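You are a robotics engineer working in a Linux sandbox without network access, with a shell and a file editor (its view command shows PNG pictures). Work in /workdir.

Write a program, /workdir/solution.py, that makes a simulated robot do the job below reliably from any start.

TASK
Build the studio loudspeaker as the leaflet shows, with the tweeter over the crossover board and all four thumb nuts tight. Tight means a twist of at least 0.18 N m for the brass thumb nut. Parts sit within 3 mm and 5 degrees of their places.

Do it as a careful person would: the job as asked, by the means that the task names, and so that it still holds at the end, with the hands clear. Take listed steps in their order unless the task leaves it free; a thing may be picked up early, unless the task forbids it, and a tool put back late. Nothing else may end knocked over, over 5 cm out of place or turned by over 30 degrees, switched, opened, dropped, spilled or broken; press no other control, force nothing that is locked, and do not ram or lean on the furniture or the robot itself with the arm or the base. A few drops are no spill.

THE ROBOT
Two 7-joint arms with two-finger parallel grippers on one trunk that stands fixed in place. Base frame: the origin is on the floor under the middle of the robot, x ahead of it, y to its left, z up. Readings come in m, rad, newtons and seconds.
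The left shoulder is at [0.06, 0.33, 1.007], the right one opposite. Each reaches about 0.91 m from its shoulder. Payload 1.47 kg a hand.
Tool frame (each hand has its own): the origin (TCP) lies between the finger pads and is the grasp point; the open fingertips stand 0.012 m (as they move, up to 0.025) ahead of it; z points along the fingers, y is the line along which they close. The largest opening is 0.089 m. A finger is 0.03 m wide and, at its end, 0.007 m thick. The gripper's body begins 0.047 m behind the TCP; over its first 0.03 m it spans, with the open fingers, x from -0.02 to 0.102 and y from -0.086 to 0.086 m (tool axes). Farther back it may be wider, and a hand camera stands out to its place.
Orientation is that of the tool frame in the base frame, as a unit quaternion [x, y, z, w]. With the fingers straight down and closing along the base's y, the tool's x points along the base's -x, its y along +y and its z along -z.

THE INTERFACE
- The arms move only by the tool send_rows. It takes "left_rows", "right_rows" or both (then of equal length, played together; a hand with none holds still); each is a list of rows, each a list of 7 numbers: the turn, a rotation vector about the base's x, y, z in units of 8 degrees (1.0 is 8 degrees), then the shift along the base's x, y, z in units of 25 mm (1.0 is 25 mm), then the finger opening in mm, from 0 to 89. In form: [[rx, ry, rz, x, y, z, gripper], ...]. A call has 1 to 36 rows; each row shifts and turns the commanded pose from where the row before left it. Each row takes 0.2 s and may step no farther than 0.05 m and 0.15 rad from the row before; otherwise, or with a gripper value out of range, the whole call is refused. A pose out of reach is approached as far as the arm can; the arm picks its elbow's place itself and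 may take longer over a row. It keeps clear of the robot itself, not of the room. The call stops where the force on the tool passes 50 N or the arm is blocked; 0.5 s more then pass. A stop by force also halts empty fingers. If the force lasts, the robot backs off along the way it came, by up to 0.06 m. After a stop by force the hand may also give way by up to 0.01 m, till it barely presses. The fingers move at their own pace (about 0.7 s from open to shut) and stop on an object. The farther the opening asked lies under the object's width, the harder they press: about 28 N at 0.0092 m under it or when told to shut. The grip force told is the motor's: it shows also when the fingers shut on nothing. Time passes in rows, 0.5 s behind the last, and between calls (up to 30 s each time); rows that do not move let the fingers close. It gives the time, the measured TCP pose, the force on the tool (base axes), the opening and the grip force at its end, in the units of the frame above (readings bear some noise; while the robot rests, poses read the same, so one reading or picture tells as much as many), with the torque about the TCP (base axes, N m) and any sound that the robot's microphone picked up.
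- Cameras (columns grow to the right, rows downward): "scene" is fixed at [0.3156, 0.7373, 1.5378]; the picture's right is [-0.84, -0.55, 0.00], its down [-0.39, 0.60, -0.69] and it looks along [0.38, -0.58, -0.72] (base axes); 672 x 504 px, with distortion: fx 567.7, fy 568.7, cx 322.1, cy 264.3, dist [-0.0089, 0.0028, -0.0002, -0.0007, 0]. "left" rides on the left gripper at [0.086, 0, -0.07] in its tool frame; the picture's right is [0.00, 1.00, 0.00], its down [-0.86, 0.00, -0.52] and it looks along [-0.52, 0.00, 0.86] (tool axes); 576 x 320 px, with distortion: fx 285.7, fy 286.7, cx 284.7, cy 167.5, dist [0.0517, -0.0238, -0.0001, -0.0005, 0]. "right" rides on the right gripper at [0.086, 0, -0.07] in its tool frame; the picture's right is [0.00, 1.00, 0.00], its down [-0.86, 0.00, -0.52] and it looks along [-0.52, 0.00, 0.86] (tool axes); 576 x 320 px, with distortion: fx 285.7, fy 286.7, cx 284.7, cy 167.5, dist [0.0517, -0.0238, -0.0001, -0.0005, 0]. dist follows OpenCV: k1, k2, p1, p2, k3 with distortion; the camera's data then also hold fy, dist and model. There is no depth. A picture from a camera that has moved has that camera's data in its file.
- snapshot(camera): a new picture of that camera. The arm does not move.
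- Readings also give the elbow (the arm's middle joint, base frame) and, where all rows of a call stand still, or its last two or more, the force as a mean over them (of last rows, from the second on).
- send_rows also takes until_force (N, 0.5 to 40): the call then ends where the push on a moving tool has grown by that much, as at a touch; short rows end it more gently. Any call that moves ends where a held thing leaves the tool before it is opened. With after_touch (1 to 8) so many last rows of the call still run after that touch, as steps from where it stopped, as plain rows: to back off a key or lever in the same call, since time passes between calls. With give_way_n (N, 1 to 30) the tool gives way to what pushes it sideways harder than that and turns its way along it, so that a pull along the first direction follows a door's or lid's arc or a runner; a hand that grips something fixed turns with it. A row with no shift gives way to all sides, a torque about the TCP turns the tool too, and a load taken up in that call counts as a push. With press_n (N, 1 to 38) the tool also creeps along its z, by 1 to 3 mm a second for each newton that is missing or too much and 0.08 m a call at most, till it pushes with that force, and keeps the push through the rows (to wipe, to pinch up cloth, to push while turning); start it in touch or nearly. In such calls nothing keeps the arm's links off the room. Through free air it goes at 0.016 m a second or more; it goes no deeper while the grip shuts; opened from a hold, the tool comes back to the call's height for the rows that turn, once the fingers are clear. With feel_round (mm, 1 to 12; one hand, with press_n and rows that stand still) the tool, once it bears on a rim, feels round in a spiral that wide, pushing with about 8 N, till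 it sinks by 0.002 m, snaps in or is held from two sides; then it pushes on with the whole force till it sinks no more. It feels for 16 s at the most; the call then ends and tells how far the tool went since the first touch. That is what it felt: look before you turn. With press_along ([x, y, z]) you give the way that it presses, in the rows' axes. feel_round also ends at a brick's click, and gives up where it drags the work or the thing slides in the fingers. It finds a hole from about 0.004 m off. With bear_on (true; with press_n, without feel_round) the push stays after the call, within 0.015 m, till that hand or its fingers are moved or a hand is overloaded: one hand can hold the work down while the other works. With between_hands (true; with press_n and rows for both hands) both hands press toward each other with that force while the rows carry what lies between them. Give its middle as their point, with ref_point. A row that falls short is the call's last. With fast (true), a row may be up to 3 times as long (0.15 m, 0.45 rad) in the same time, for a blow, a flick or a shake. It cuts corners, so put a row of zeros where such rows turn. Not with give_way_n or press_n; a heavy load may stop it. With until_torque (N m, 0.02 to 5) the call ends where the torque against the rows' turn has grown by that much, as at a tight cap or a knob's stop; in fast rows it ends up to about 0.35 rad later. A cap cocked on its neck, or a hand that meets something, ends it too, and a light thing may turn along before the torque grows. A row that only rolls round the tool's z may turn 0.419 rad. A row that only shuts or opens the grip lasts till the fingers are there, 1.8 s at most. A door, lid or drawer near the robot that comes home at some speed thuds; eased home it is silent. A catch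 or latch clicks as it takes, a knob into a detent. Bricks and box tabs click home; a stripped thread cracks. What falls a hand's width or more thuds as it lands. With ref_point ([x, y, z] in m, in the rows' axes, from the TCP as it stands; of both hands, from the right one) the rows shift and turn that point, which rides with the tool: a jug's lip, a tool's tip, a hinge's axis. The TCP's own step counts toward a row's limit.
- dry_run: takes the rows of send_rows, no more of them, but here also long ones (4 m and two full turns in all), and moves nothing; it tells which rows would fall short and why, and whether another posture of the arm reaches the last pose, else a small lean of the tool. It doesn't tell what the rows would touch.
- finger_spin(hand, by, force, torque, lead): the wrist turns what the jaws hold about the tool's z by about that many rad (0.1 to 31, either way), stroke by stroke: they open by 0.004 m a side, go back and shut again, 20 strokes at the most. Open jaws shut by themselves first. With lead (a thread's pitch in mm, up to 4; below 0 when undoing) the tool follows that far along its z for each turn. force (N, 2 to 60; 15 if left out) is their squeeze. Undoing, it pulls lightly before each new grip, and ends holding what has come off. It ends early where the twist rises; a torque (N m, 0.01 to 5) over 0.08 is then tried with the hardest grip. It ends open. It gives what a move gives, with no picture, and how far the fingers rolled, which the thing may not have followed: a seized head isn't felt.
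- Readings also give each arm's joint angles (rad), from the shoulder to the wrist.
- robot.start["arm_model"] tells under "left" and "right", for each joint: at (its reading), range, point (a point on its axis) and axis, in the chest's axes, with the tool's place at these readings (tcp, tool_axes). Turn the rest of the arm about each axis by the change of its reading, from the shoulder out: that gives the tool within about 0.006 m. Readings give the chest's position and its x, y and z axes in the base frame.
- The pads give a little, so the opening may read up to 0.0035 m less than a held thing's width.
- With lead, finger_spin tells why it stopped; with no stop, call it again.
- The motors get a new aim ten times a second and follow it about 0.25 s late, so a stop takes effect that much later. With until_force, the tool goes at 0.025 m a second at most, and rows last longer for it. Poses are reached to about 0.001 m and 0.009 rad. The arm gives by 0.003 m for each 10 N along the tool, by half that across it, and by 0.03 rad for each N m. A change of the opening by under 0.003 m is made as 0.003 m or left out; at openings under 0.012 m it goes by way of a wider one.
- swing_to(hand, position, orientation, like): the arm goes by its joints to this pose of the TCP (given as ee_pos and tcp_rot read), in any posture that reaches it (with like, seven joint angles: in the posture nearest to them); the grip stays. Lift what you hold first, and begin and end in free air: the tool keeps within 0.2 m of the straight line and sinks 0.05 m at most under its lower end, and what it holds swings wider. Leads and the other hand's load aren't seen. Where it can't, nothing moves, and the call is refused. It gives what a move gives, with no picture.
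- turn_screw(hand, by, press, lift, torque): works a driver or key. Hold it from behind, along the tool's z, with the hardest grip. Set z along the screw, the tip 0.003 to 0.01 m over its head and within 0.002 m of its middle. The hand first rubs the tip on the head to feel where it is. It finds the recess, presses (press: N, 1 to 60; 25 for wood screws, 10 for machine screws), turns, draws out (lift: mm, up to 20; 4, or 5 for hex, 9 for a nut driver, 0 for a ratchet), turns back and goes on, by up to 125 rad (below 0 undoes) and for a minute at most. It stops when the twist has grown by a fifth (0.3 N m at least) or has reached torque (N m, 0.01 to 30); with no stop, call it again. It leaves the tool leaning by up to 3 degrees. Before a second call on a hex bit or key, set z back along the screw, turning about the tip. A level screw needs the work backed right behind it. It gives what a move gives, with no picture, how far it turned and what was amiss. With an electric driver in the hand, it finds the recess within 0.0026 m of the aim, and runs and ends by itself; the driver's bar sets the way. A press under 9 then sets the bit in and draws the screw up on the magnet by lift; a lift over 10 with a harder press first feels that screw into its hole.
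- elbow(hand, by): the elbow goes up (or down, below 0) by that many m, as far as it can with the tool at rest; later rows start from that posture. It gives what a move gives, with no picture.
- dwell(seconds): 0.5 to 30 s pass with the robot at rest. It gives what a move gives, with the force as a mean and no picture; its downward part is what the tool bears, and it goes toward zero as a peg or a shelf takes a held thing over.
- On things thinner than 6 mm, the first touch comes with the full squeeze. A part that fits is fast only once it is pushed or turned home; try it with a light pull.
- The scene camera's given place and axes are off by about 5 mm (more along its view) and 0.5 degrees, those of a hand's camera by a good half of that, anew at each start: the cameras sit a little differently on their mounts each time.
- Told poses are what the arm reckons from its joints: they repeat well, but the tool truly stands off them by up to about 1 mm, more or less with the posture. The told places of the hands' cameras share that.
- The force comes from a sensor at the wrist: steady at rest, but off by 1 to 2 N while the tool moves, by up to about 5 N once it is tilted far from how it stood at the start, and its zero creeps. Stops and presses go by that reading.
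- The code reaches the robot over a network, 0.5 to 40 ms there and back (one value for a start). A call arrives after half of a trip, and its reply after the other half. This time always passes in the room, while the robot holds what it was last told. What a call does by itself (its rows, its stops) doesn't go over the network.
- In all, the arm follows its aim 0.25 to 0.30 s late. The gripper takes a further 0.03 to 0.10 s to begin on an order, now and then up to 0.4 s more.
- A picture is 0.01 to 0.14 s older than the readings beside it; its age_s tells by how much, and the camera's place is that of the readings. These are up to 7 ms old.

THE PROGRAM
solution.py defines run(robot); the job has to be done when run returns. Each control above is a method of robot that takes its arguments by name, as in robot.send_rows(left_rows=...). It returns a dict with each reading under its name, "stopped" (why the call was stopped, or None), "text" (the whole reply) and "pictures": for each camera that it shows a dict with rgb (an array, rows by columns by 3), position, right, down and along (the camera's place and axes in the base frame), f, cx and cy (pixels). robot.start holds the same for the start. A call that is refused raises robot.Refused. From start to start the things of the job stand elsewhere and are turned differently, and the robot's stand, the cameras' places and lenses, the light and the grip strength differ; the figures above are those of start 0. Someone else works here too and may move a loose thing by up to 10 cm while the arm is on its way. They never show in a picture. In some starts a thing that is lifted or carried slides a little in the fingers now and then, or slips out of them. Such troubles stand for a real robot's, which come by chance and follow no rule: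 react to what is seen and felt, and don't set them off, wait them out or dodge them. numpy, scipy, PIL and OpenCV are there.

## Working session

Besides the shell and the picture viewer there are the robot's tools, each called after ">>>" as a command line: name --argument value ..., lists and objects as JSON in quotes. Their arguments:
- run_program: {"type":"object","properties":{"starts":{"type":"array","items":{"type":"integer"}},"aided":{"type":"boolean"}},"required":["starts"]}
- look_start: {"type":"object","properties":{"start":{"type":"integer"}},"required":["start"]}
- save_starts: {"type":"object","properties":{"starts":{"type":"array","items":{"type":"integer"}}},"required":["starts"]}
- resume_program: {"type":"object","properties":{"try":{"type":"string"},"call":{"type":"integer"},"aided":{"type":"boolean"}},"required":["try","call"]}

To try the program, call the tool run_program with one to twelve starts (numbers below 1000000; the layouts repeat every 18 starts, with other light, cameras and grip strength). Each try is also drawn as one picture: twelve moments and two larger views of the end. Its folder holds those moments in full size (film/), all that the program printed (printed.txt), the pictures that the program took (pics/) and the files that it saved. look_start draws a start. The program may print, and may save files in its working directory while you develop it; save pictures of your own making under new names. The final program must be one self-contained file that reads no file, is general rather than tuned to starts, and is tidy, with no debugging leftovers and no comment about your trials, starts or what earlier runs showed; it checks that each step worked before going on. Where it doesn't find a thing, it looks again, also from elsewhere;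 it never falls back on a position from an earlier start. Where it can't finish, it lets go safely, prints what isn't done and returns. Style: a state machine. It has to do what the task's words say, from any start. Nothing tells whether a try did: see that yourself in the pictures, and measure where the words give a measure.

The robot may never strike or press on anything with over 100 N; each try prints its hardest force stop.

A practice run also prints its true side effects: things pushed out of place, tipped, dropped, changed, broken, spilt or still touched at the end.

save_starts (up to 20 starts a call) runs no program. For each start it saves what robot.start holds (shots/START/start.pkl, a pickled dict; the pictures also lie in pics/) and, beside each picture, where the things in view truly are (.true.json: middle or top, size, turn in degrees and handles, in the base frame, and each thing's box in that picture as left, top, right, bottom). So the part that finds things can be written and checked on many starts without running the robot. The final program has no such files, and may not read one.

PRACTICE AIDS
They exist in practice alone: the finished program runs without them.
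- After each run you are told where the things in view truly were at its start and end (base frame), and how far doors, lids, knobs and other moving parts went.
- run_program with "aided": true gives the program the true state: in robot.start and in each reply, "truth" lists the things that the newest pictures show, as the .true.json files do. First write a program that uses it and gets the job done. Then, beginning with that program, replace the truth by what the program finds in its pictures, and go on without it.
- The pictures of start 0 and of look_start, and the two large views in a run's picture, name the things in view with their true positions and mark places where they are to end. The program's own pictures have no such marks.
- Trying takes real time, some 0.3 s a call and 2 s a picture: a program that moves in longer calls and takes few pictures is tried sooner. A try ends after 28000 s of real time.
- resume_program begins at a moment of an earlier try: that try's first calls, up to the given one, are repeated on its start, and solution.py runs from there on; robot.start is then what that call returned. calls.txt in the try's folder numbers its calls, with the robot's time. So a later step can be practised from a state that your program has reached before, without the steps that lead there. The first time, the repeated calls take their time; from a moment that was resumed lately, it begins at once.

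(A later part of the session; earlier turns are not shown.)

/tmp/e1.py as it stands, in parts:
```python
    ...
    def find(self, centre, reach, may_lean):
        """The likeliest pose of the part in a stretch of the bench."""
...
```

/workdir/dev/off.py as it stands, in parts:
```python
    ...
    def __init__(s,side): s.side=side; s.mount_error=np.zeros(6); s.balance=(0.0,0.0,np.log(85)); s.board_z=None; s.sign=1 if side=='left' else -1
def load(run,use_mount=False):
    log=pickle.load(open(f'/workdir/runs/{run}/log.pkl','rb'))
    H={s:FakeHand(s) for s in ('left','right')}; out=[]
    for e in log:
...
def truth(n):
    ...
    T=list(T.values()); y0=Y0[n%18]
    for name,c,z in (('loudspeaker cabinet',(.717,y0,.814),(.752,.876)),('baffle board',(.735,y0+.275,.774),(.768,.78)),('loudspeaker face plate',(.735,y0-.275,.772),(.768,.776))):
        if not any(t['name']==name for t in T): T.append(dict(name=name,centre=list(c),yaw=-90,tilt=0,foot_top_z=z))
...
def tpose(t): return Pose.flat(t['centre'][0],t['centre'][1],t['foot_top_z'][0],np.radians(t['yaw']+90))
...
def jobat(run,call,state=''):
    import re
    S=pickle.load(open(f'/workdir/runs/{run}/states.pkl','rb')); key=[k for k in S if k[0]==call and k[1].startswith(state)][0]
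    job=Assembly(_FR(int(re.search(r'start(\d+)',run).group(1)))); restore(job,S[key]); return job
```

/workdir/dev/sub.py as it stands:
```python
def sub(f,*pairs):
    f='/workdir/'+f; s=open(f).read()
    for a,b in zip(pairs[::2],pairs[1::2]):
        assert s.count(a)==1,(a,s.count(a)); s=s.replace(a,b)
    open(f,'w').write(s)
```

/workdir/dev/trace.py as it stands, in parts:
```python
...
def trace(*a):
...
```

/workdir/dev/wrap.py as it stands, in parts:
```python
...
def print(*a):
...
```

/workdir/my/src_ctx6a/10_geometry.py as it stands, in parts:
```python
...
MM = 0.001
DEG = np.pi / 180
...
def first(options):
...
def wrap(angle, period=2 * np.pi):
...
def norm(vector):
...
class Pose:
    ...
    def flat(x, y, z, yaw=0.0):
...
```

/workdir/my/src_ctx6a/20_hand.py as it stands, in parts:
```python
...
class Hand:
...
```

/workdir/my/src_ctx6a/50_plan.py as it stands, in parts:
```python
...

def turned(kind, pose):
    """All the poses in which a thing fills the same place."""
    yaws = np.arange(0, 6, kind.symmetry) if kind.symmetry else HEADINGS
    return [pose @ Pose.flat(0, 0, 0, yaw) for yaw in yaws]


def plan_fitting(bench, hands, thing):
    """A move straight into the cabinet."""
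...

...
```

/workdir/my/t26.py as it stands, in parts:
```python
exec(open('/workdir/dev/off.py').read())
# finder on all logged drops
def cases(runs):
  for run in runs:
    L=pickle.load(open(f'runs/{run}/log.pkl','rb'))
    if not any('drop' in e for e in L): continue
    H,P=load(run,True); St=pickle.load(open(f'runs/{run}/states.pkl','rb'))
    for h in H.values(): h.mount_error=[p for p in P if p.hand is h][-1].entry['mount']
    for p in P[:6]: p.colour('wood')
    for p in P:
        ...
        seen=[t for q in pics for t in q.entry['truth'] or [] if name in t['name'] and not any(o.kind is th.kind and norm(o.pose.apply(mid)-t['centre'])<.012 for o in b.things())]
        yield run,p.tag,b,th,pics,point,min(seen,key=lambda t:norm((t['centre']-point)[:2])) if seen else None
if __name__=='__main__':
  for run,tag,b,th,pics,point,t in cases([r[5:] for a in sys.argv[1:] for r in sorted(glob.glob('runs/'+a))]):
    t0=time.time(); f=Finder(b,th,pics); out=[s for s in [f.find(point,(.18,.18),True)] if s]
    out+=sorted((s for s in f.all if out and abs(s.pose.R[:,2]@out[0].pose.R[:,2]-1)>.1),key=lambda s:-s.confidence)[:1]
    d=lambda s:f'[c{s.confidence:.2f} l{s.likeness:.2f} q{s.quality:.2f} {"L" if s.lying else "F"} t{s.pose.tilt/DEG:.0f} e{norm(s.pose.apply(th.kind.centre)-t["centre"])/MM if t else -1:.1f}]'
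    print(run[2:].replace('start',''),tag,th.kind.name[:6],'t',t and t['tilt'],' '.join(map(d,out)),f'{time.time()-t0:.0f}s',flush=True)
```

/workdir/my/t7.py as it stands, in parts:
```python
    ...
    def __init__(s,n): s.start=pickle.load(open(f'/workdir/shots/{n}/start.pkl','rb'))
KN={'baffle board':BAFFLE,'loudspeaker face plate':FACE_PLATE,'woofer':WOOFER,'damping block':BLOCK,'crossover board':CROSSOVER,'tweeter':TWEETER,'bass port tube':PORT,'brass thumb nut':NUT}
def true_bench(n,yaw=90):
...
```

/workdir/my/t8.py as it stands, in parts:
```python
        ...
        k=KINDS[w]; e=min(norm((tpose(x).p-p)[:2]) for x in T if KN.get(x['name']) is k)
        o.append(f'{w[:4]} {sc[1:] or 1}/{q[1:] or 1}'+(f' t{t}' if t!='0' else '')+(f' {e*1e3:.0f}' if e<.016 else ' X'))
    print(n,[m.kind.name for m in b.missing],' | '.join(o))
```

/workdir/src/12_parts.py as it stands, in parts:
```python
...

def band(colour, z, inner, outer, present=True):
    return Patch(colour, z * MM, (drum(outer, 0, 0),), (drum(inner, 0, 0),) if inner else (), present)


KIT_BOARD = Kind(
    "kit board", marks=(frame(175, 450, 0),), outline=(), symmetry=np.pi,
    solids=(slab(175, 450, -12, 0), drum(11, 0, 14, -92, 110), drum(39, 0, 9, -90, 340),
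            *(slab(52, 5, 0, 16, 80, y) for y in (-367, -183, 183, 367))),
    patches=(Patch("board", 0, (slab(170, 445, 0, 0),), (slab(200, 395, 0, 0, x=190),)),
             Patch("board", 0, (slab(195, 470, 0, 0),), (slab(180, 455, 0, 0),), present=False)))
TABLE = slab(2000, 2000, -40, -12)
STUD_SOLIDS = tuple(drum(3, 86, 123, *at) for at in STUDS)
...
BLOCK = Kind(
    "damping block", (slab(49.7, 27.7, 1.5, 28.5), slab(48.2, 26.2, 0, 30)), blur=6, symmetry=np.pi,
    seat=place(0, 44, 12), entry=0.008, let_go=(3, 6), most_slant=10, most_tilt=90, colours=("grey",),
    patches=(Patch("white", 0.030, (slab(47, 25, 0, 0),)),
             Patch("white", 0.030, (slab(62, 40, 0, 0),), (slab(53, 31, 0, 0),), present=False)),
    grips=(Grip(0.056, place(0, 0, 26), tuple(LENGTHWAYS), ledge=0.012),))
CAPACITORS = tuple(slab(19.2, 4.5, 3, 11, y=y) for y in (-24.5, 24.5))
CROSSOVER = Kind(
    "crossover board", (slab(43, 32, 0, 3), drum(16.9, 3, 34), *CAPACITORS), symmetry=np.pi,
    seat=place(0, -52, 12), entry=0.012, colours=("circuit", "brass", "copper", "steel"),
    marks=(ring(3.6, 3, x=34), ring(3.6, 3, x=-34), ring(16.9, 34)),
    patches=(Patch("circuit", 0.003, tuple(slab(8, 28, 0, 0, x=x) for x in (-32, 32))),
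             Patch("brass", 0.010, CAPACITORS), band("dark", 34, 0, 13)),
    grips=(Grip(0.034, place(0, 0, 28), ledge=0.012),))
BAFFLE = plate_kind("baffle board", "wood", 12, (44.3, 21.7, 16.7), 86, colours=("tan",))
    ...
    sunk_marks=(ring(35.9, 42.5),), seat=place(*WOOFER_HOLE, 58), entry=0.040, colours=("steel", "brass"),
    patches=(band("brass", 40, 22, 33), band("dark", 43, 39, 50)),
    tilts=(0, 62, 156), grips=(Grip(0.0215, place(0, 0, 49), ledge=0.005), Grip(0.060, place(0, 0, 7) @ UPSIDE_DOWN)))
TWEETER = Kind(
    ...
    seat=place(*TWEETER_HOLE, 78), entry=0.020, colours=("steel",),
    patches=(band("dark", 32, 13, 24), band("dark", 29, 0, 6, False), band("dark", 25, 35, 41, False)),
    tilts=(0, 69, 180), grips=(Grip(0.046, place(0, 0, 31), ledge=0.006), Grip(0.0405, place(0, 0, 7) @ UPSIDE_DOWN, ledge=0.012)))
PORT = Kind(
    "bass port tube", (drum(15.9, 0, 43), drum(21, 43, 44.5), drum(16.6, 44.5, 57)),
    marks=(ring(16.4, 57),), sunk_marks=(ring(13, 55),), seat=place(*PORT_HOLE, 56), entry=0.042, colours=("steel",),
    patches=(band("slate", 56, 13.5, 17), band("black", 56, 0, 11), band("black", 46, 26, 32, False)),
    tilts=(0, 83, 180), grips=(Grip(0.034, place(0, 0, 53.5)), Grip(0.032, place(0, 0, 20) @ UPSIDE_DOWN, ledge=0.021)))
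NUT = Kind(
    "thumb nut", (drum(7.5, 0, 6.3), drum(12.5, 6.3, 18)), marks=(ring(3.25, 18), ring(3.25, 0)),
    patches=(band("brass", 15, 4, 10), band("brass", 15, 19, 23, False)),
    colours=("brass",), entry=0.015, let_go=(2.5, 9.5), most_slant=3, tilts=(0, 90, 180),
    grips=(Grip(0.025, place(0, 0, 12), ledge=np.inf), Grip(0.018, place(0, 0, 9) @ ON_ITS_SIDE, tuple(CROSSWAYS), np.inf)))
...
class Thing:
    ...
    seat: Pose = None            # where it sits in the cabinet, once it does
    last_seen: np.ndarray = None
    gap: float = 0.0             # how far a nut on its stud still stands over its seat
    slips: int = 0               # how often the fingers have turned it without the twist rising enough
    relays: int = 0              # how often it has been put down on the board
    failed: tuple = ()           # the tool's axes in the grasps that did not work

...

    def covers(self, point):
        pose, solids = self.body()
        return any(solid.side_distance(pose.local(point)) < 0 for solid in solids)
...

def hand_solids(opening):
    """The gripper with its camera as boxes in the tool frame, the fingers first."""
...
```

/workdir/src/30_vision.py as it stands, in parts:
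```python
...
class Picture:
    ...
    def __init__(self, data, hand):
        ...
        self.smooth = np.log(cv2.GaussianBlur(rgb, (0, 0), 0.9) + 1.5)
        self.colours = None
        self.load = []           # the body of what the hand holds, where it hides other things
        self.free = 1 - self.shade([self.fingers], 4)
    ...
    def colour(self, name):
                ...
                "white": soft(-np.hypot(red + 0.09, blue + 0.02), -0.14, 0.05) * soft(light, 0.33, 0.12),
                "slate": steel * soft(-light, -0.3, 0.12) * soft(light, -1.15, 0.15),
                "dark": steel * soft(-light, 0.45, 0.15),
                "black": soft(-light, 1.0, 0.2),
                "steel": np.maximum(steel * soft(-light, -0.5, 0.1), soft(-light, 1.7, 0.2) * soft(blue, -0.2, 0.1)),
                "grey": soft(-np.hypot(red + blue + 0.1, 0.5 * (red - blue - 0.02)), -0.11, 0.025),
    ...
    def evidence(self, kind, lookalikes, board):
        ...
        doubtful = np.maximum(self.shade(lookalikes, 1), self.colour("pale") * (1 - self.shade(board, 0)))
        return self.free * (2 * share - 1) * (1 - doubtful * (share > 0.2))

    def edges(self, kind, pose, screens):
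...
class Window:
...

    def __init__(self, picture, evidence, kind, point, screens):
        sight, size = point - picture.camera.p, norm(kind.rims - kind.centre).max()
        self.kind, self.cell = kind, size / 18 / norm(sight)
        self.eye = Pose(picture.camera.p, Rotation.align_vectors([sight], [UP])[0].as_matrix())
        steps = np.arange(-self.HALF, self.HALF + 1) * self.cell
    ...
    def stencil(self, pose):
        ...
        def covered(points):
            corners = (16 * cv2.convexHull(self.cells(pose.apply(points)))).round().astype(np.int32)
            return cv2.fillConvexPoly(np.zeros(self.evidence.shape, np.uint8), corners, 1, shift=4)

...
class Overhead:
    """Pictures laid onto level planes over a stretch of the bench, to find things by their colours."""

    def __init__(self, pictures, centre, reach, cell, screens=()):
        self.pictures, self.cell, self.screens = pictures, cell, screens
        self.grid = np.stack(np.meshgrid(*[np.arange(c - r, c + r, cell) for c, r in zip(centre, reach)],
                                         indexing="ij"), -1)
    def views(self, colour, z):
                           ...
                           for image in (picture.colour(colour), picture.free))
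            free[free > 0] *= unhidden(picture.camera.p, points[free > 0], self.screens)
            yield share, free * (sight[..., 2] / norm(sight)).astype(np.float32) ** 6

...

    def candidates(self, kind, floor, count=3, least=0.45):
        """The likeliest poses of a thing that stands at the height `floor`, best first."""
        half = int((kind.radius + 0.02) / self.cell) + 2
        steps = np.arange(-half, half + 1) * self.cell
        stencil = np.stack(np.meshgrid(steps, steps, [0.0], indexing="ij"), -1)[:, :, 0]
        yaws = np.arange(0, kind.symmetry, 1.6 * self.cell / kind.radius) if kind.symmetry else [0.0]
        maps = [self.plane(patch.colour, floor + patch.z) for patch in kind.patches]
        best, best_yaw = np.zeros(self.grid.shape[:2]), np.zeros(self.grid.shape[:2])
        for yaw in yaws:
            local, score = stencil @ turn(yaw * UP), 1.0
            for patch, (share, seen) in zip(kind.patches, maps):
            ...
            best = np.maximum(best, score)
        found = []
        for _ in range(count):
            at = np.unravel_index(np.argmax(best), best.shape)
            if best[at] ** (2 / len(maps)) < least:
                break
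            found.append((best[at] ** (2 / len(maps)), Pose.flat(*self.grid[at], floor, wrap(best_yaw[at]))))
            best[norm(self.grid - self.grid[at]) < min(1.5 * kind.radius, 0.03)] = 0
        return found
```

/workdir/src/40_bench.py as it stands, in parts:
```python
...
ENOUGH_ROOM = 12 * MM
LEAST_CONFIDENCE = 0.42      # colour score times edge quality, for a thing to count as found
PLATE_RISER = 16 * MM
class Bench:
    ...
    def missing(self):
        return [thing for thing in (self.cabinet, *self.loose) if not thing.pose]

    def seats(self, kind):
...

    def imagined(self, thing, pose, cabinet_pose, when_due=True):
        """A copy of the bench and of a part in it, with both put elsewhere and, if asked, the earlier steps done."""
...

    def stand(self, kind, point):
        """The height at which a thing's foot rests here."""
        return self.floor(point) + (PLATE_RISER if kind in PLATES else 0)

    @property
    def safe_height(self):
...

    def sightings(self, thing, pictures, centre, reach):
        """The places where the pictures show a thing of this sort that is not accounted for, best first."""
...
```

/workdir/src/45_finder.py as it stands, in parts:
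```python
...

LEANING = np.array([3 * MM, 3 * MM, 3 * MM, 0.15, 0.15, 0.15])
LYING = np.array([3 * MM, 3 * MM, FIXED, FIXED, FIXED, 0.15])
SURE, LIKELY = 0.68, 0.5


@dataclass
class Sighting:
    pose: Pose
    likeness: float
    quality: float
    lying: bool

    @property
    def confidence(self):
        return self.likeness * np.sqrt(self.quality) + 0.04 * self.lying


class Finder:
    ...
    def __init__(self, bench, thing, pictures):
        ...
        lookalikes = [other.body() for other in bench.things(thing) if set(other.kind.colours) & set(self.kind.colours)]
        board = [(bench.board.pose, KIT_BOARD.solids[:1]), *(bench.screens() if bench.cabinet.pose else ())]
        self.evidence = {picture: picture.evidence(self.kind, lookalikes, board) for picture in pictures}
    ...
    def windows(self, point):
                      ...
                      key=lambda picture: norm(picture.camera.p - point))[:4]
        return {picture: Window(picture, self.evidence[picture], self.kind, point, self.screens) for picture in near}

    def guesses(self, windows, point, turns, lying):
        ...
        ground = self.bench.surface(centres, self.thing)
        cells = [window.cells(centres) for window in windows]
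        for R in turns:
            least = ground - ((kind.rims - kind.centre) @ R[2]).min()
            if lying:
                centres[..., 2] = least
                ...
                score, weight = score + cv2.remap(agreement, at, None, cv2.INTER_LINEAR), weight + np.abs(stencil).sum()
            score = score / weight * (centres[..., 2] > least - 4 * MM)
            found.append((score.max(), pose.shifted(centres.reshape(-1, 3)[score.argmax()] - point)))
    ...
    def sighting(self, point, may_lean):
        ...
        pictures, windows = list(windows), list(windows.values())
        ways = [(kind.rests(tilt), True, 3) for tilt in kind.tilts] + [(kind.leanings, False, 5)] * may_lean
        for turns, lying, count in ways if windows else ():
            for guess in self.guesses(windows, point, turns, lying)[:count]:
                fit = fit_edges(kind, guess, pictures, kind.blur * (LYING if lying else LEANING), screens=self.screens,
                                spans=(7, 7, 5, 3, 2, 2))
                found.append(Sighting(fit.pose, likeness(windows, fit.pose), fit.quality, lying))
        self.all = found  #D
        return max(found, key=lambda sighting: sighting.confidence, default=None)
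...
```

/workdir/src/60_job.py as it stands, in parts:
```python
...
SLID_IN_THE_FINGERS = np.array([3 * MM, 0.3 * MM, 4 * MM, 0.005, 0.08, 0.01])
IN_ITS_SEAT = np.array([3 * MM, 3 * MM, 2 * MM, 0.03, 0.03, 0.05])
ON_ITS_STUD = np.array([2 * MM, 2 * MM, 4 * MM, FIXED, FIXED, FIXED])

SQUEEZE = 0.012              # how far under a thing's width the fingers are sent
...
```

```bash
cd /workdir && cat dev/sub.py && python3 - <<'E'
import sys; sys.path.insert(0,'dev')
from sub import sub
sub('src/30_vision.py',
'''        self.colours = None
''','''        self.glare = soft(cv2.dilate(rgb[..., :2].min(-1), np.ones((2, 2))), 240, 8)
        self.colours = None
''',
'''        return self.free * (2 * share - 1) * (1 - doubtful * (share > 0.2))
''','''        return self.free * (2 * share - 1) * (1 - doubtful * (share > 0.2)) * (1 - self.glare * (share < 0.5))
''')
sub('src/45_finder.py',
'''LEANING = np.array([3 * MM, 3 * MM, 3 * MM, 0.15, 0.15, 0.15])
LYING = np.array([3 * MM, 3 * MM, FIXED, FIXED, FIXED, 0.15])
''','''LYING = np.array([3 * MM, 3 * MM, FIXED, FIXED, FIXED, 0.15])
RAISED = np.array([3 * MM, 3 * MM, 3 * MM, FIXED, FIXED, 0.15])
LEANING = np.array([3 * MM, 3 * MM, 3 * MM, 0.15, 0.15, 0.15])
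''',
'''    lying: bool

    @property
    def confidence(self):
        return self.likeness * np.sqrt(self.quality) + 0.04 * self.lying
''','''    freedom: np.ndarray

    @property
    def confidence(self):
        """The plainer way to lie is given a small lead."""
        return self.likeness * np.sqrt(self.quality) + 0.014 * (self.freedom == FIXED).sum()
''',
'''        ways = [(kind.rests(tilt), True, 3) for tilt in kind.tilts] + [(kind.leanings, False, 5)] * may_lean
        for turns, lying, count in ways if windows else ():
            for guess in self.guesses(windows, point, turns, lying)[:count]:
                fit = fit_edges(kind, guess, pictures, kind.blur * (LYING if lying else LEANING), screens=self.screens,
                                spans=(7, 7, 5, 3, 2, 2))
                found.append(Sighting(fit.pose, likeness(windows, fit.pose), fit.quality, lying))
''','''        ways = [(kind.rests(tilt), LYING, 3) for tilt in kind.tilts]
        if may_lean:
            ways += [*((kind.rests(tilt), RAISED, 2) for tilt in kind.tilts), (kind.leanings, LEANING, 5)]
        for turns, freedom, count in ways if windows else ():
            for guess in self.guesses(windows, point, turns, freedom is LYING)[:count]:
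                fit = fit_edges(kind, guess, pictures, kind.blur * freedom, screens=self.screens, spans=(7, 7, 5, 3, 2, 2))
                found.append(Sighting(fit.pose, likeness(windows, fit.pose), fit.quality, freedom))
''')
E
sed -i 's/{"L" if s.lying else "F"}/{"FxRL"[int((s.freedom==FIXED).sum())]}/' my/t26.py
(python3 my/t26.py '023_*' 024_start0 024_start11 024_start13 > my/o1.txt 2>&1 & python3 my/t26.py 024_start4 024_start5 024_start9 > my/o2.txt 2>&1; wait); cat my/o1.txt my/o2.txt | cut -c1-125
```

```text
Shell command timed out.
Tool interaction exceeded 880.0 seconds.
```

```bash

```

```text
(no output)
```

```bash
cd /workdir; ps aux --sort=-%cpu | head -5 | cut -c1-150; cat my/o1.txt my/o2.txt | cut -c1-125; env | grep -i thread
```

```text
USER       PID %CPU %MEM    VSZ   RSS TTY      STAT START   TIME COMMAND
root        51  4.8  0.0      0     0 ?        S    01:02  12:30 [kswapd0]
root      6442  0.5  0.0      0     0 ?        I    05:22   0:00 [kworker/0:2-cgroup_pidlist_destroy]
root         1  0.3  0.3  67376 13220 ?        S<Ll 01:02   0:59 /process_api --firecracker-init --addr 0.0.0.0:2024 --max-ws-buffer-size 32768 --bloc
3_21 119 thumb  t 0 [c0.88 l0.91 q0.88 R t0 e1.3] [c0.80 l0.91 q0.72 R t180 e4.8] 3s
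3_21 142 thumb  t 0 [c0.87 l0.91 q0.85 R t0 e1.5] [c0.78 l0.91 q0.73 F t175 e5.2] 3s
3_21 461 thumb  t 0 [c0.85 l0.87 q0.87 L t0 e0.4] [c0.76 l0.87 q0.71 R t180 e6.7] 3s
4_4 74 dampin t 52 [c0.81 l0.91 q0.79 F t52 e2.4] [c0.45 l0.67 q0.45 F t76 e3.4] 4s
4_4 97 dampin t 0 [c0.83 l0.92 q0.76 R t0 e1.9] [c0.70 l0.87 q0.65 F t44 e1.3] 4s
4_4 111 dampin t 0 [c0.86 l0.92 q0.81 R t0 e2.4] [c0.59 l0.81 q0.54 F t51 e2.7] 4s
4_4 125 dampin t 0 [c0.84 l0.91 q0.84 F t1 e2.3] [c0.61 l0.86 q0.50 F t46 e4.8] 4s
4_4 147 dampin t 0 [c0.87 l0.92 q0.84 R t0 e2.2] [c0.57 l0.86 q0.44 F t46 e4.7] 4s
4_4 172 dampin t 6 [c0.76 l0.90 q0.71 F t6 e1.7] [c0.60 l0.86 q0.49 F t37 e9.5] 6s
```

```bash
cd /workdir && python3 - <<'E'
import sys; sys.path.insert(0,'dev')
from sub import sub
sub('dev/off.py','''def load(run,use_mount=False):
    log=pickle.load(open(f'/workdir/runs/{run}/log.pkl','rb'))
''','''def load(run,use_mount=False,keep=None):
    log=pickle.load(open(f'/workdir/runs/{run}/log.pkl','rb'))
    if keep: log=keep(log)
''')
sub('my/t26.py','''    L=pickle.load(open(f'runs/{run}/log.pkl','rb'))
    if not any('drop' in e for e in L): continue
    H,P=load(run,True); St''','''    def keep(L):
        want={t for e in L if 'drop' in e for t in e['drop'][2]}
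        return L[:6]+[e for e in L if e['tag'] in want] if want else []
    H,P=load(run,True,keep)
    if not P: continue
    St''',
'''    for h in H.values(): h.mount_error=[p for p in P if p.hand is h][-1].entry['mount']
''','',
'''pics,point,min(seen,key=lambda t:norm((t['centre']-point)[:2])) if seen else None
''','''pics,point,min(seen,key=lambda t:norm((t['centre']-point)[:2])) if seen else None
        for q in pics: q.colours=None
''',
'''key=lambda s:-s.confidence)[:1]
''','''key=lambda s:-s.confidence)[:1]
    if out and out[0].freedom is not LYING: out+=sorted((s for s in f.all if s.freedom is LYING),key=lambda s:-s.confidence)[:1]
''',
'''f'[c{s.confidence:.2f} l{s.likeness:.2f} q{s.quality:.2f} {''','''f'[c{s.confidence:.2f} {''')
sub('src/45_finder.py','''+ 0.014 * (self.freedom == FIXED).sum()''','''- 0.022 * (3 - (self.freedom == FIXED).sum())''','SURE, LIKELY = 0.68, 0.5','SURE, LIKELY = 0.62, 0.45')
E
export OMP_NUM_THREADS=1; timeout 540 python3 my/t26.py '023_*' '024_*' 2>&1 | cut -c1-125
```

```text
3_21 119 thumb  t 0 [c0.83 R t0 e1.3] [c0.75 R t180 e4.8] [c0.81 L t0 e0.6] 4s
3_21 142 thumb  t 0 [c0.82 R t0 e1.5] [c0.73 R t180 e4.6] [c0.79 L t0 e1.2] 4s
3_21 461 thumb  t 0 [c0.81 L t0 e0.4] [c0.71 R t180 e6.7] 4s
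3_24 276 face p t 0 [c0.82 R t0 e0.9] [c0.40 L t0 e15.4] 19s
3_24 417 thumb  t 0 [c0.79 L t0 e1.4] [c0.68 R t180 e7.0] 7s
3_26 365 thumb  t 0 [c0.73 L t0 e0.5] [c0.65 R t180 e6.8] 4s
3_26 386 thumb  t 0 [c0.83 L t0 e0.5] [c0.70 R t180 e6.6] 4s
4_0 86 bass p t 0 [c0.71 R t0 e1.0] [c0.55 L t180 e1.0] [c0.69 L t0 e1.0] 8s
4_11 54 bass p t 0 [c0.77 L t0 e1.1] [c0.61 L t180 e1.0] 8s
4_11 97 thumb  t 0 [c0.81 L t0 e0.8] [c0.71 R t180 e6.5] 4s
4_11 158 bass p t 0 [c0.75 L t0 e1.4] [c0.51 L t180 e1.8] 8s
4_11 180 bass p t 0 [c0.77 L t0 e1.4] [c0.56 L t180 e2.0] 9s
4_11 255 dampin t 0 [c0.83 R t0 e0.6] [c0.53 F t38 e7.8] [c0.78 L t0 e0.6] 6s
4_13 54 bass p t 0 [c0.81 L t0 e0.9] [c0.59 L t180 e1.6] 8s
4_13 77 thumb  t 180 [c0.68 R t180 e0.7] [c0.65 R t0 e6.2] [c0.19 L t90 e28.1] 7s
4_13 133 thumb  t 180 [c0.74 L t180 e0.4] [c0.69 R t0 e6.4] 4s
4_13 157 dampin t 0 [c0.88 L t0 e0.6] [c0.58 F t36 e9.6] 6s
4_13 182 dampin t 0 [c0.88 L t0 e0.5] [c0.57 F t38 e11.2] 6s
4_13 215 dampin t 0 [c0.91 L t0 e0.8] [c0.55 F t48 e12.6] 6s
4_13 242 dampin t 0 [c0.87 L t0 e2.3] [c0.53 F t36 e9.8] 6s
4_13 268 dampin t 0 [c0.86 L t0 e1.3] [c0.58 F t46 e8.7] 6s
4_4 74 dampin t 52 [c0.74 F t52 e2.4] [c0.38 F t76 e3.4] [c0.26 L t0 e46.2] 6s
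4_4 97 dampin t 0 [c0.78 R t0 e1.9] [c0.63 F t44 e1.3] [c0.51 L t0 e10.8] 6s
4_4 111 dampin t 0 [c0.81 R t0 e2.4] [c0.53 F t51 e2.7] [c0.47 L t0 e10.4] 6s
4_4 125 dampin t 0 [c0.79 R t0 e2.2] [c0.54 F t46 e4.8] [c0.47 L t0 e10.2] 6s
4_4 147 dampin t 0 [c0.82 R t0 e2.2] [c0.51 F t46 e4.7] [c0.45 L t0 e10.4] 6s
4_4 172 dampin t 6 [c0.70 F t6 e1.7] [c0.54 F t37 e9.5] [c0.49 L t0 e6.9] 6s
4_4 217 dampin t 6 [c0.56 F t42 e24.9] [c0.52 R t0 e1.8] [c0.45 L t0 e8.6] 23s
4_4 243 dampin t 6 [c0.68 F t6 e1.2] [c0.49 F t41 e10.6] [c0.60 L t0 e6.7] 6s
4_4 295 bass p t 83 [c0.82 L t83 e1.2] [c0.57 F t98 e1.5] 8s
4_5 126 dampin t 90 [c0.67 F t91 e1.5] [c0.55 F t74 e6.5] [c0.31 L t0 e15.5] 11s
4_5 160 thumb  t 0 [c0.77 L t0 e0.5] [c0.66 R t180 e6.8] 4s
4_5 185 thumb  t 0 [c0.76 L t0 e0.5] [c0.65 R t180 e6.9] 4s
4_9 108 thumb  t 0 [c0.64 R t0 e1.3] [c0.57 R t180 e7.2] [c0.61 L t0 e0.7] 7s
4_9 131 thumb  t 0 [c0.75 R t0 e1.9] [c0.66 R t180 e5.1] [c0.74 L t0 e1.4] 4s
4_9 170 crosso t 119 [c0.40 F t131 e7.0] [c0.19 R t0 e190.7] [c0.05 L t0 e113.9] 45s
```

```bash
cd /workdir && cat > my/t29.py <<'E'
exec(open('/workdir/dev/off.py').read())
# Finder as the start-up search
KN={'loudspeaker cabinet':CABINET,'woofer':WOOFER,'damping block':BLOCK,'crossover board':CROSSOVER,'tweeter':TWEETER,'bass port tube':PORT,'brass thumb nut':NUT}
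import re
for run in sys.argv[1:]:
    n=int(re.search(r'start(\d+)',run).group(1)); T=truth(n)
    St=pickle.load(open(f'runs/{run}/states.pkl','rb')); k=min(k for k in St if k[1]=='CHOOSE'); job=jobat(run,*k); b=job.bench
    H,P=load(run,True,lambda L:[e for e in L if e['tag']<=k[0]]); 
    for h,g in zip(H.values(),job.hands): h.mount_error=g.mount_error
    old=[t.pose for t in b.movable]
    for t in b.movable: t.pose=None
    o=[]; t0=time.time()
    for pics in (P[:6]+P[6:14],)+((P[14:],) if len(P)>14 else ()):
      for th in sorted(b.missing,key=lambda t:-t.kind.radius):
        s=Finder(b,th,pics).find(b.board.pose.p+(.025,0,0),(.24,.55),False)
        if not s: o.append(th.kind.name[:4]+' -'); continue
        e=min(norm((tpose(x).p-s.pose.p)[:2]) for x in T if KN.get(x['name']) is th.kind)
        if s.confidence>LIKELY: th.pose=s.pose
        o.append(f'{th.kind.name[:3]} {100*s.confidence:.0f}'+(f' t{s.pose.tilt/DEG:.0f}' if s.pose.tilt>.1 else '')+(f' {e*1e3:.0f}' if e<.016 else ' X'))
    print(n,len(P),' | '.join(o),f'{time.time()-t0:.0f}s',flush=True)
E
export OMP_NUM_THREADS=1; (timeout 500 python3 my/t29.py 020_start2 020_start3 020_start4 020_start5 020_start6 020_start7 020_start8 020_start9 > my/o1.txt 2>&1 & timeout 500 python3 my/t29.py 020_start10 020_start17 023_start21 023_start24 023_start26 024_start0 024_start11 024_start13 > my/o2.txt 2>&1; wait); cat my/o1.txt my/o2.txt | cut -c1-200
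```

```text
2 14 dam 85 1 | cro 74 1 | woo 72 2 | twe 74 1 | bas 53 2 | thu 68 2 | thu 82 X | thu 71 1 | thu 66 1 31s
3 14 dam 67 1 | cro 57 2 | woo 67 1 | twe 78 1 | bas 53 1 | thu 84 1 | thu 71 1 | thu 70 1 | thu 60 0 35s
4 14 dam 70 0 | cro 58 1 | woo 65 1 | twe 84 0 | bas 73 0 | thu 78 0 | thu 68 1 | thu 70 0 | thu 61 1 26s
5 14 dam 73 1 | cro 52 1 | woo 66 1 | twe 84 1 | bas 62 1 | thu 81 1 | thu 77 1 | thu 61 2 | thu 59 1 29s
6 16 dam 84 0 | cro 61 2 | woo 63 1 | twe 76 0 | bas 59 1 | thu 65 2 | thu 69 1 | thu 59 1 | thu 36 t90 X | thu 69 t180 2 35s
7 16 dam 73 2 | cro 65 1 | woo 64 1 | twe 81 0 | bas 57 2 | thu 74 1 | thu 70 1 | thu 72 1 | thu 56 0 28s
8 16 dam 81 1 | cro 56 1 | woo 63 2 | twe 74 0 | bas 65 1 | thu 73 0 | thu 75 1 | thu 70 1 | thu 46 t90 8 23s
9 14 dam 78 2 | cro 59 1 | woo 65 0 | twe 78 1 | bas 57 1 | thu 68 2 | thu 80 1 | thu 72 1 | thu 68 0 34s
10 14 dam 88 1 | cro 77 2 | woo 70 2 | twe 71 1 | bas 66 2 | thu 73 1 | thu 66 1 | thu 59 1 | thu 40 0 23s
17 16 dam 73 1 | cro 75 2 | woo 65 2 | twe 75 2 | bas 80 2 | thu 67 2 | thu 67 3 | thu 75 1 | thum - | thu 70 X 25s
21 14 dam 75 1 | cro 61 2 | woo 70 2 | twe 81 1 | bas 62 2 | thu 77 0 | thu 84 0 | thu 78 2 | thu 73 1 33s
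24 16 dam 86 2 | cro 69 2 | woo 63 2 | twe 74 1 | bas 56 2 | thu 71 1 | thu 70 1 | thu 61 1 | thum - | thu 71 t180 1 29s
26 16 dam 80 1 | cro 54 2 | woo 63 2 | twe 72 0 | bas 69 1 | thu 69 1 | thu 79 1 | thu 70 2 | thu 43 t90 8 | thu 63 t90 8 28s
0 14 dam 78 1 | cro 69 1 | woo 66 1 | twe 70 1 | bas 48 1 | thu 81 1 | thu 80 1 | thu 77 2 | thu 76 1 29s
11 14 dam 81 0 | cro 70 1 | woo 72 1 | twe 82 0 | bas 70 0 | thu 76 0 | thu 77 1 | thu 70 0 | thu 59 0 22s
13 14 dam 83 0 | cro 75 1 | woo 68 2 | twe 77 0 | bas 57 2 | thu 83 0 | thu 71 2 | thu 71 2 | thu 67 2 27s
```

```bash
cd /workdir && grep -n -A8 "def rests" my/src_ctx6a/12_parts.py; P="242|24[0-9]" ; awk -F'[][]' '$2>=232 && $2<=244' runs/024_start11/trace.txt | cut -c1-170 | tail -22
```

```text
168:    def rests(self):
169-        """The ways in which it can lie on a level surface."""
170-        return [self.stood(turn(yaw * DEG * UP) @ turn((0, tilt * DEG, 0))) for tilt in self.tilts
171-                for yaw in range(0, 360, 30 if tilt % 180 else 180 if self.symmetry == np.pi else 360)]
172-
173-
174-STUDS = [(x, y) for x in (56, -56) for y in (96, -96)]
175-WOOFER_HOLE, TWEETER_HOLE, PORT_HOLE = (0, 38), (23, -56), (-33, -56)
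176-BRIDGE = np.subtract(TWEETER_HOLE, WOOFER_HOLE)
[233]   load 1 56 [ 0. -0.  0.] [0. 0. 0.]
[233]   load 1 57 [-0.05 -0.03  0.02] [0.   0.04 0.  ]   ERR [ 0.3 -0.1  0.8] t0
[233]   work 0.78 587 [0.391  0.0498 0.1154] -0.04   ERR [0.9 0.7 0.5] t0
[233]   align [ 0.5315 -0.161  -0.2142] [-0.14 -0.13  0.14]
[239]     ~ send_rows stopped in row 2 (right hand): the held thing left the tool; the commanded pose is now the measured one | 
[242] !! fit: the damping block has slipped out
[242] == RECOVER
```

```bash
cd /workdir && python3 - <<'E'
import sys,re; sys.path.insert(0,'dev')
from sub import sub
# ---- parts
sub('src/12_parts.py',
'''def band(colour, z, inner, outer, present=True):
    return Patch(colour, z * MM, (drum(outer, 0, 0),), (drum(inner, 0, 0),) if inner else (), present)


''','',
''' for y in (-367, -183, 183, 367))),
    patches=(Patch("board", 0, (slab(170, 445, 0, 0),), (slab(200, 395, 0, 0, x=190),)),
             Patch("board", 0, (slab(195, 470, 0, 0),), (slab(180, 455, 0, 0),), present=False)))
''',''' for y in (-367, -183, 183, 367))))
''',
'''    patches=(Patch("white", 0.030, (slab(47, 25, 0, 0),)),
             Patch("white", 0.030, (slab(62, 40, 0, 0),), (slab(53, 31, 0, 0),), present=False)),
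''','',
'''CAPACITORS = tuple(slab(19.2, 4.5, 3, 11, y=y) for y in (-24.5, 24.5))
''','',
'''    "crossover board", (slab(43, 32, 0, 3), drum(16.9, 3, 34), *CAPACITORS), symmetry=np.pi,
    seat=place(0, -52, 12), entry=0.012, colours=''','''    "crossover board", (slab(43, 32, 0, 3), drum(16.9, 3, 34), *(slab(19.2, 4.5, 3, 11, y=y) for y in (-24.5, 24.5))),
    symmetry=np.pi, seat=place(0, -52, 12), entry=0.012, colours=''',
'''    patches=(Patch("circuit", 0.003, tuple(slab(8, 28, 0, 0, x=x) for x in (-32, 32))),
             Patch("brass", 0.010, CAPACITORS), band("dark", 34, 0, 13)),
''','',
'''    patches=(band("brass", 40, 22, 33), band("dark", 43, 39, 50)),
''','',
'''    patches=(band("dark", 32, 13, 24), band("dark", 29, 0, 6, False), band("dark", 25, 35, 41, False)),
''','',
'''    patches=(band("slate", 56, 13.5, 17), band("black", 56, 0, 11), band("black", 46, 26, 32, False)),
''','',
'''    patches=(band("brass", 15, 4, 10), band("brass", 15, 19, 23, False)),
''','',
'''    last_seen: np.ndarray = None
''','''    look_at: np.ndarray = None   # where it has to be looked for, if it is not where it was thought to be
''',
'''    relays: int = 0              # how often it has been put down on the board
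''','''    relays: int = 0              # how often it has been brought to another spot on the board
    doubts: int = 0              # how often it has not looked as expected since it was last held
''',
'''    def covers(self, point):
''','''    def lose(self, point):
        """The cabinet keeps its pose as a rough one, since the parts in it go by that."""
        self.look_at = point
        if self.kind is not CABINET:
            self.pose, self.seat, self.gap = None, None, 0.0

    def covers(self, point):
''')
# ---- vision
sub('src/30_vision.py',
'''                "slate": steel * soft(-light, -0.3, 0.12) * soft(light, -1.15, 0.15),
                "dark": steel * soft(-light, 0.45, 0.15),
                "black": soft(-light, 1.0, 0.2),
''','',
'''    def __init__(self, picture, evidence, kind, point, screens):
''','''    def __init__(self, picture, evidence, kind, point, ground, screens):
''',
'''        self.kind, self.cell = kind, size / 18 / norm(sight)
''','''        self.kind, self.ground, self.cell = kind, ground, size / 18 / norm(sight)
''',
'''            corners = (16 * cv2.convexHull(self.cells(pose.apply(points)))).round().astype(np.int32)
''','''            visible = np.maximum(pose.apply(points), (-np.inf, -np.inf, self.ground))
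            corners = (16 * cv2.convexHull(self.cells(visible))).round().astype(np.int32)
''',
'''    def __init__(self, pictures, centre, reach, cell, screens=()):
        self.pictures, self.cell, self.screens = pictures, cell, screens
        self.grid = np.stack(np.meshgrid(*[np.arange(c - r, c + r, cell) for''','''    CELL = 5 * MM

    def __init__(self, pictures, centre, reach):
        self.pictures = pictures
        self.grid = np.stack(np.meshgrid(*[np.arange(c - r, c + r, self.CELL) for''',
'''            free[free > 0] *= unhidden(picture.camera.p, points[free > 0], self.screens)
''','',
'''    def candidates(self, kind, floor, count=3, least=0.45):
        """The likeliest poses of a thing that stands at the height `floor`, best first."""
        half = int((kind.radius + 0.02) / self.cell) + 2
        steps = np.arange(-half, half + 1) * self.cell
''','''    def candidates(self, kind, floor):
        """The likeliest poses, with their scores, of a big flat thing that stands at the height `floor`."""
        half = int((kind.radius + 0.02) / self.CELL) + 2
        steps = np.arange(-half, half + 1) * self.CELL
''',
'''        yaws = np.arange(0, kind.symmetry, 1.6 * self.cell / kind.radius) if kind.symmetry else [0.0]
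''','',
'''        for yaw in yaws:
            local, score = stencil''','''        for yaw in np.arange(0, kind.symmetry, 1.6 * self.CELL / kind.radius):
            local, score = stencil''',
'''        found = []
        for _ in range(count):
            at = np.unravel_index(np.argmax(best), best.shape)
            if best[at] ** (2 / len(maps)) < least:
                break
            found.append((best[at] ** (2 / len(maps)), Pose.flat(*self.grid[at], floor, wrap(best_yaw[at]))))
            best[norm(self.grid - self.grid[at]) < min(1.5 * kind.radius, 0.03)] = 0
''','''        found, best = [], best ** (2 / len(maps))
        while len(found) < 3 and best.max() > 0.45:
            at = np.unravel_index(np.argmax(best), best.shape)
            found.append((best[at], Pose.flat(*self.grid[at], floor, wrap(best_yaw[at]))))
            best[norm(self.grid - self.grid[at]) < 0.03] = 0
''')
s=open('src/30_vision.py').read()
s=s.replace('''lookups''','').replace('''by their colours."""

    CELL''','''by their colours."""
    CELL''')
open('src/30_vision.py','w').write(s)
# ---- bench
s=open('src/40_bench.py').read()
s=s[:s.index('    def sightings(')]+'''    def find_cabinet(self, pictures):
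        """Finds the cabinet by the uppermost of what is built. Returns whether it did."""
        board, top, found = self.board.pose, self.uppermost, []
        level_in_cabinet = top.seat or UPRIGHT
        screens = [part.body() for part in self.loose if part.pose]
        for score, guess in Overhead(pictures, board.p, (0.27, 0.5)).candidates(top.kind, board.p[2] + level_in_cabinet.p[2]):
            for pose in turned(top.kind, guess):
                fit = fit_edges(top.kind, pose, pictures, screens=screens)
                trace("  cabinet", fit.pose.p, round(fit.pose.yaw / DEG), round(score, 2), round(fit.quality, 2))  #D
                found.append((score * fit.quality, fit.pose @ level_in_cabinet.inverse()))
        confidence, pose = max(found, key=lambda entry: entry[0], default=(0, None))
        if confidence > LEAST_CONFIDENCE:
            self.put_cabinet(pose)
            self.cabinet.look_at = None
        return confidence > LEAST_CONFIDENCE
'''
open('src/40_bench.py','w').write(s)
sub('src/40_bench.py',
'''colour score times edge quality, for a thing to count as found''','''colour score times edge quality, for the cabinet to count as found''',
'''        return [thing for thing in (self.cabinet, *self.loose) if not thing.pose]
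''','''        """The things that have to be looked for, the big ones first."""
        lost = [thing for thing in (self.cabinet, *self.loose) if not thing.pose or thing.look_at is not None]
        return sorted(lost, key=lambda thing: -thing.kind.radius)

    @property
    def due(self):
        """The parts whose turn it is."""
        return [part for part in self.loose if part.kind is self.loose[0].kind]

    @property
    def uppermost(self):
        return next((part for part in map(self.part, PLATES[::-1]) if part.seat), self.cabinet)
''',
'''    def imagined(''','''    def seat_taken(self, kind, pose):
        """The free place in which a part of this sort sits at this pose, if any."""
        for seat in self.seats(kind):
            off = (self.cabinet.pose @ seat).inverse() @ pose
            most_height, most_tilt = (15 * MM, 10 * DEG) if kind is NUT else (2.5 * MM, 3 * DEG)
            if (norm(off.p[:2]) < 3.5 * MM and -3 * MM < off.p[2] < most_height and off.tilt < most_tilt
                    and not (kind.symmetry and abs(wrap(off.yaw, kind.symmetry)) > 5 * DEG)):
                return seat
        return None

    def imagined(''',
'''    def stand(self, kind, point):
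        """The height at which a thing's foot rests here."""
        return self.floor(point) + (PLATE_RISER if kind in PLATES else 0)

''','')
# ---- finder
sub('src/45_finder.py',
'''SURE, LIKELY = 0.62, 0.45
''','''IN_ITS_SEAT = np.array([3 * MM, 3 * MM, 2 * MM, 0.03, 0.03, 0.05])
SURE, LIKELY, POSSIBLE = 0.62, 0.45, 0.3
''',
'''    likeness: float
    quality: float
    freedom: np.ndarray

    @property
    def confidence(self):
        """The plainer way to lie is given a small lead."""
        return self.likeness * np.sqrt(self.quality) - 0.022 * (3 - (self.freedom == FIXED).sum())
''','''    likeness: float
    confidence: float
''',
'''        return {picture: Window(picture, self.evidence[picture], self.kind, point, self.screens) for picture in near}
''','''        ground = self.bench.surface(point + self.kind.rims * (1, 1, 0), self.thing).min()
        return {picture: Window(picture, self.evidence[picture], self.kind, point, ground, self.screens) for picture in near}
''',
'''        cells = [window.cells(centres) for window in windows]
        for R in turns:
''','''        cells = [window.cells(centres) for window in windows]
        over_holes = self.bench.part(BAFFLE).seat and self.bench.cabinet.covers(point) and kind not in PLATES
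        for R in turns:
''',
'''least - 4 * MM)''','''least - (0.8 * kind.height if over_holes else 4 * MM))''',
'''        ways = [(kind.rests(tilt), LYING, 3) for tilt in kind.tilts]
        if may_lean:
            ways += [*((kind.rests(tilt), RAISED, 2) for tilt in kind.tilts), (kind.leanings, LEANING, 5)]
        for turns, freedom, count in ways if windows else ():
            for guess in self.guesses(windows, point, turns, freedom is LYING)[:count]:
                fit = fit_edges(kind, guess, pictures, kind.blur * freedom, screens=self.screens, spans=(7, 7, 5, 3, 2, 2))
                found.append(Sighting(fit.pose, likeness(windows, fit.pose), fit.quality, freedom))
''','''        if not windows:
            return None
        ways = [(self.guesses(windows, point, kind.rests(tilt), True)[:3], LYING, 0) for tilt in kind.tilts]
        if may_lean:     # the less plain ways to lie have a small handicap
            ways += [(self.guesses(windows, point, kind.rests(tilt), False)[:2], RAISED, 0.025) for tilt in kind.tilts]
            ways.append((self.guesses(windows, point, kind.leanings, False)[:5], LEANING, 0.065))
        seats = [self.bench.cabinet.pose @ seat for seat in self.bench.seats(kind)]
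        ways.append(([seat for seat in seats if norm((seat.p - point)[:2]) < kind.radius], IN_ITS_SEAT, 0))
        for guesses, freedom, handicap in ways:
            for guess in guesses:
                fit = fit_edges(kind, guess, pictures, kind.blur * freedom, screens=self.screens, spans=(7, 7, 5, 3, 2, 2))
                alike = likeness(windows, fit.pose)
                found.append(Sighting(fit.pose, alike, alike * np.sqrt(fit.quality) - handicap))
                found[-1].how = "LRFS"[[freedom is f for f in (LYING, RAISED, LEANING, IN_ITS_SEAT)].index(True)]  #D
''',
'''*(bench.screens() if bench.cabinet.pose else ())]''','''*bench.screens()]''')
s=open('src/45_finder.py').read()
s+='''

def search_bench(bench, pictures):
    """Looks all over the bench for what is missing. What is not plainly there is marked for a closer look."""
    if bench.cabinet in bench.missing and not bench.find_cabinet(pictures):
        return
    for part in bench.missing:
        sighting = Finder(bench, part, pictures).find(bench.board.pose.p + (0.03, 0, 0), (0.25, 0.58), part.kind in PLATES)
        trace("  sighting", part.kind.name, sighting and (sighting.pose.p, round(sighting.pose.tilt / DEG), round(sighting.confidence, 2)))  #D
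        if sighting and sighting.confidence > LIKELY and sighting.pose.tilt < 5 * DEG and not bench.cabinet.covers(sighting.pose.p):
            part.pose = sighting.pose
        elif sighting and sighting.confidence > POSSIBLE:
            part.look_at = sighting.pose.apply(part.kind.centre)
            if part.kind is NUT:
                return       # the next nut would be found in the same place
'''
open('src/45_finder.py','w').write(s)
s=open('src/50_plan.py').read()
t=s[s.index('def turned('):s.index('def plan_fitting(')]
s=s.replace(t,''); open('src/50_plan.py','w').write(s)
sub('src/12_parts.py','def hand_solids(',t.replace('else HEADINGS','else np.arange(0, 360, 15) * DEG')+'def hand_solids(')
E
sed -i 's/{"FxRL"\[int((s.freedom==FIXED).sum())\]}/{s.how}/; s/out\[0\].freedom is not LYING/out[0].how!="L"/; s/s.freedom is LYING/s.how=="L"/' my/t26.py
```

```text
(no output)
```

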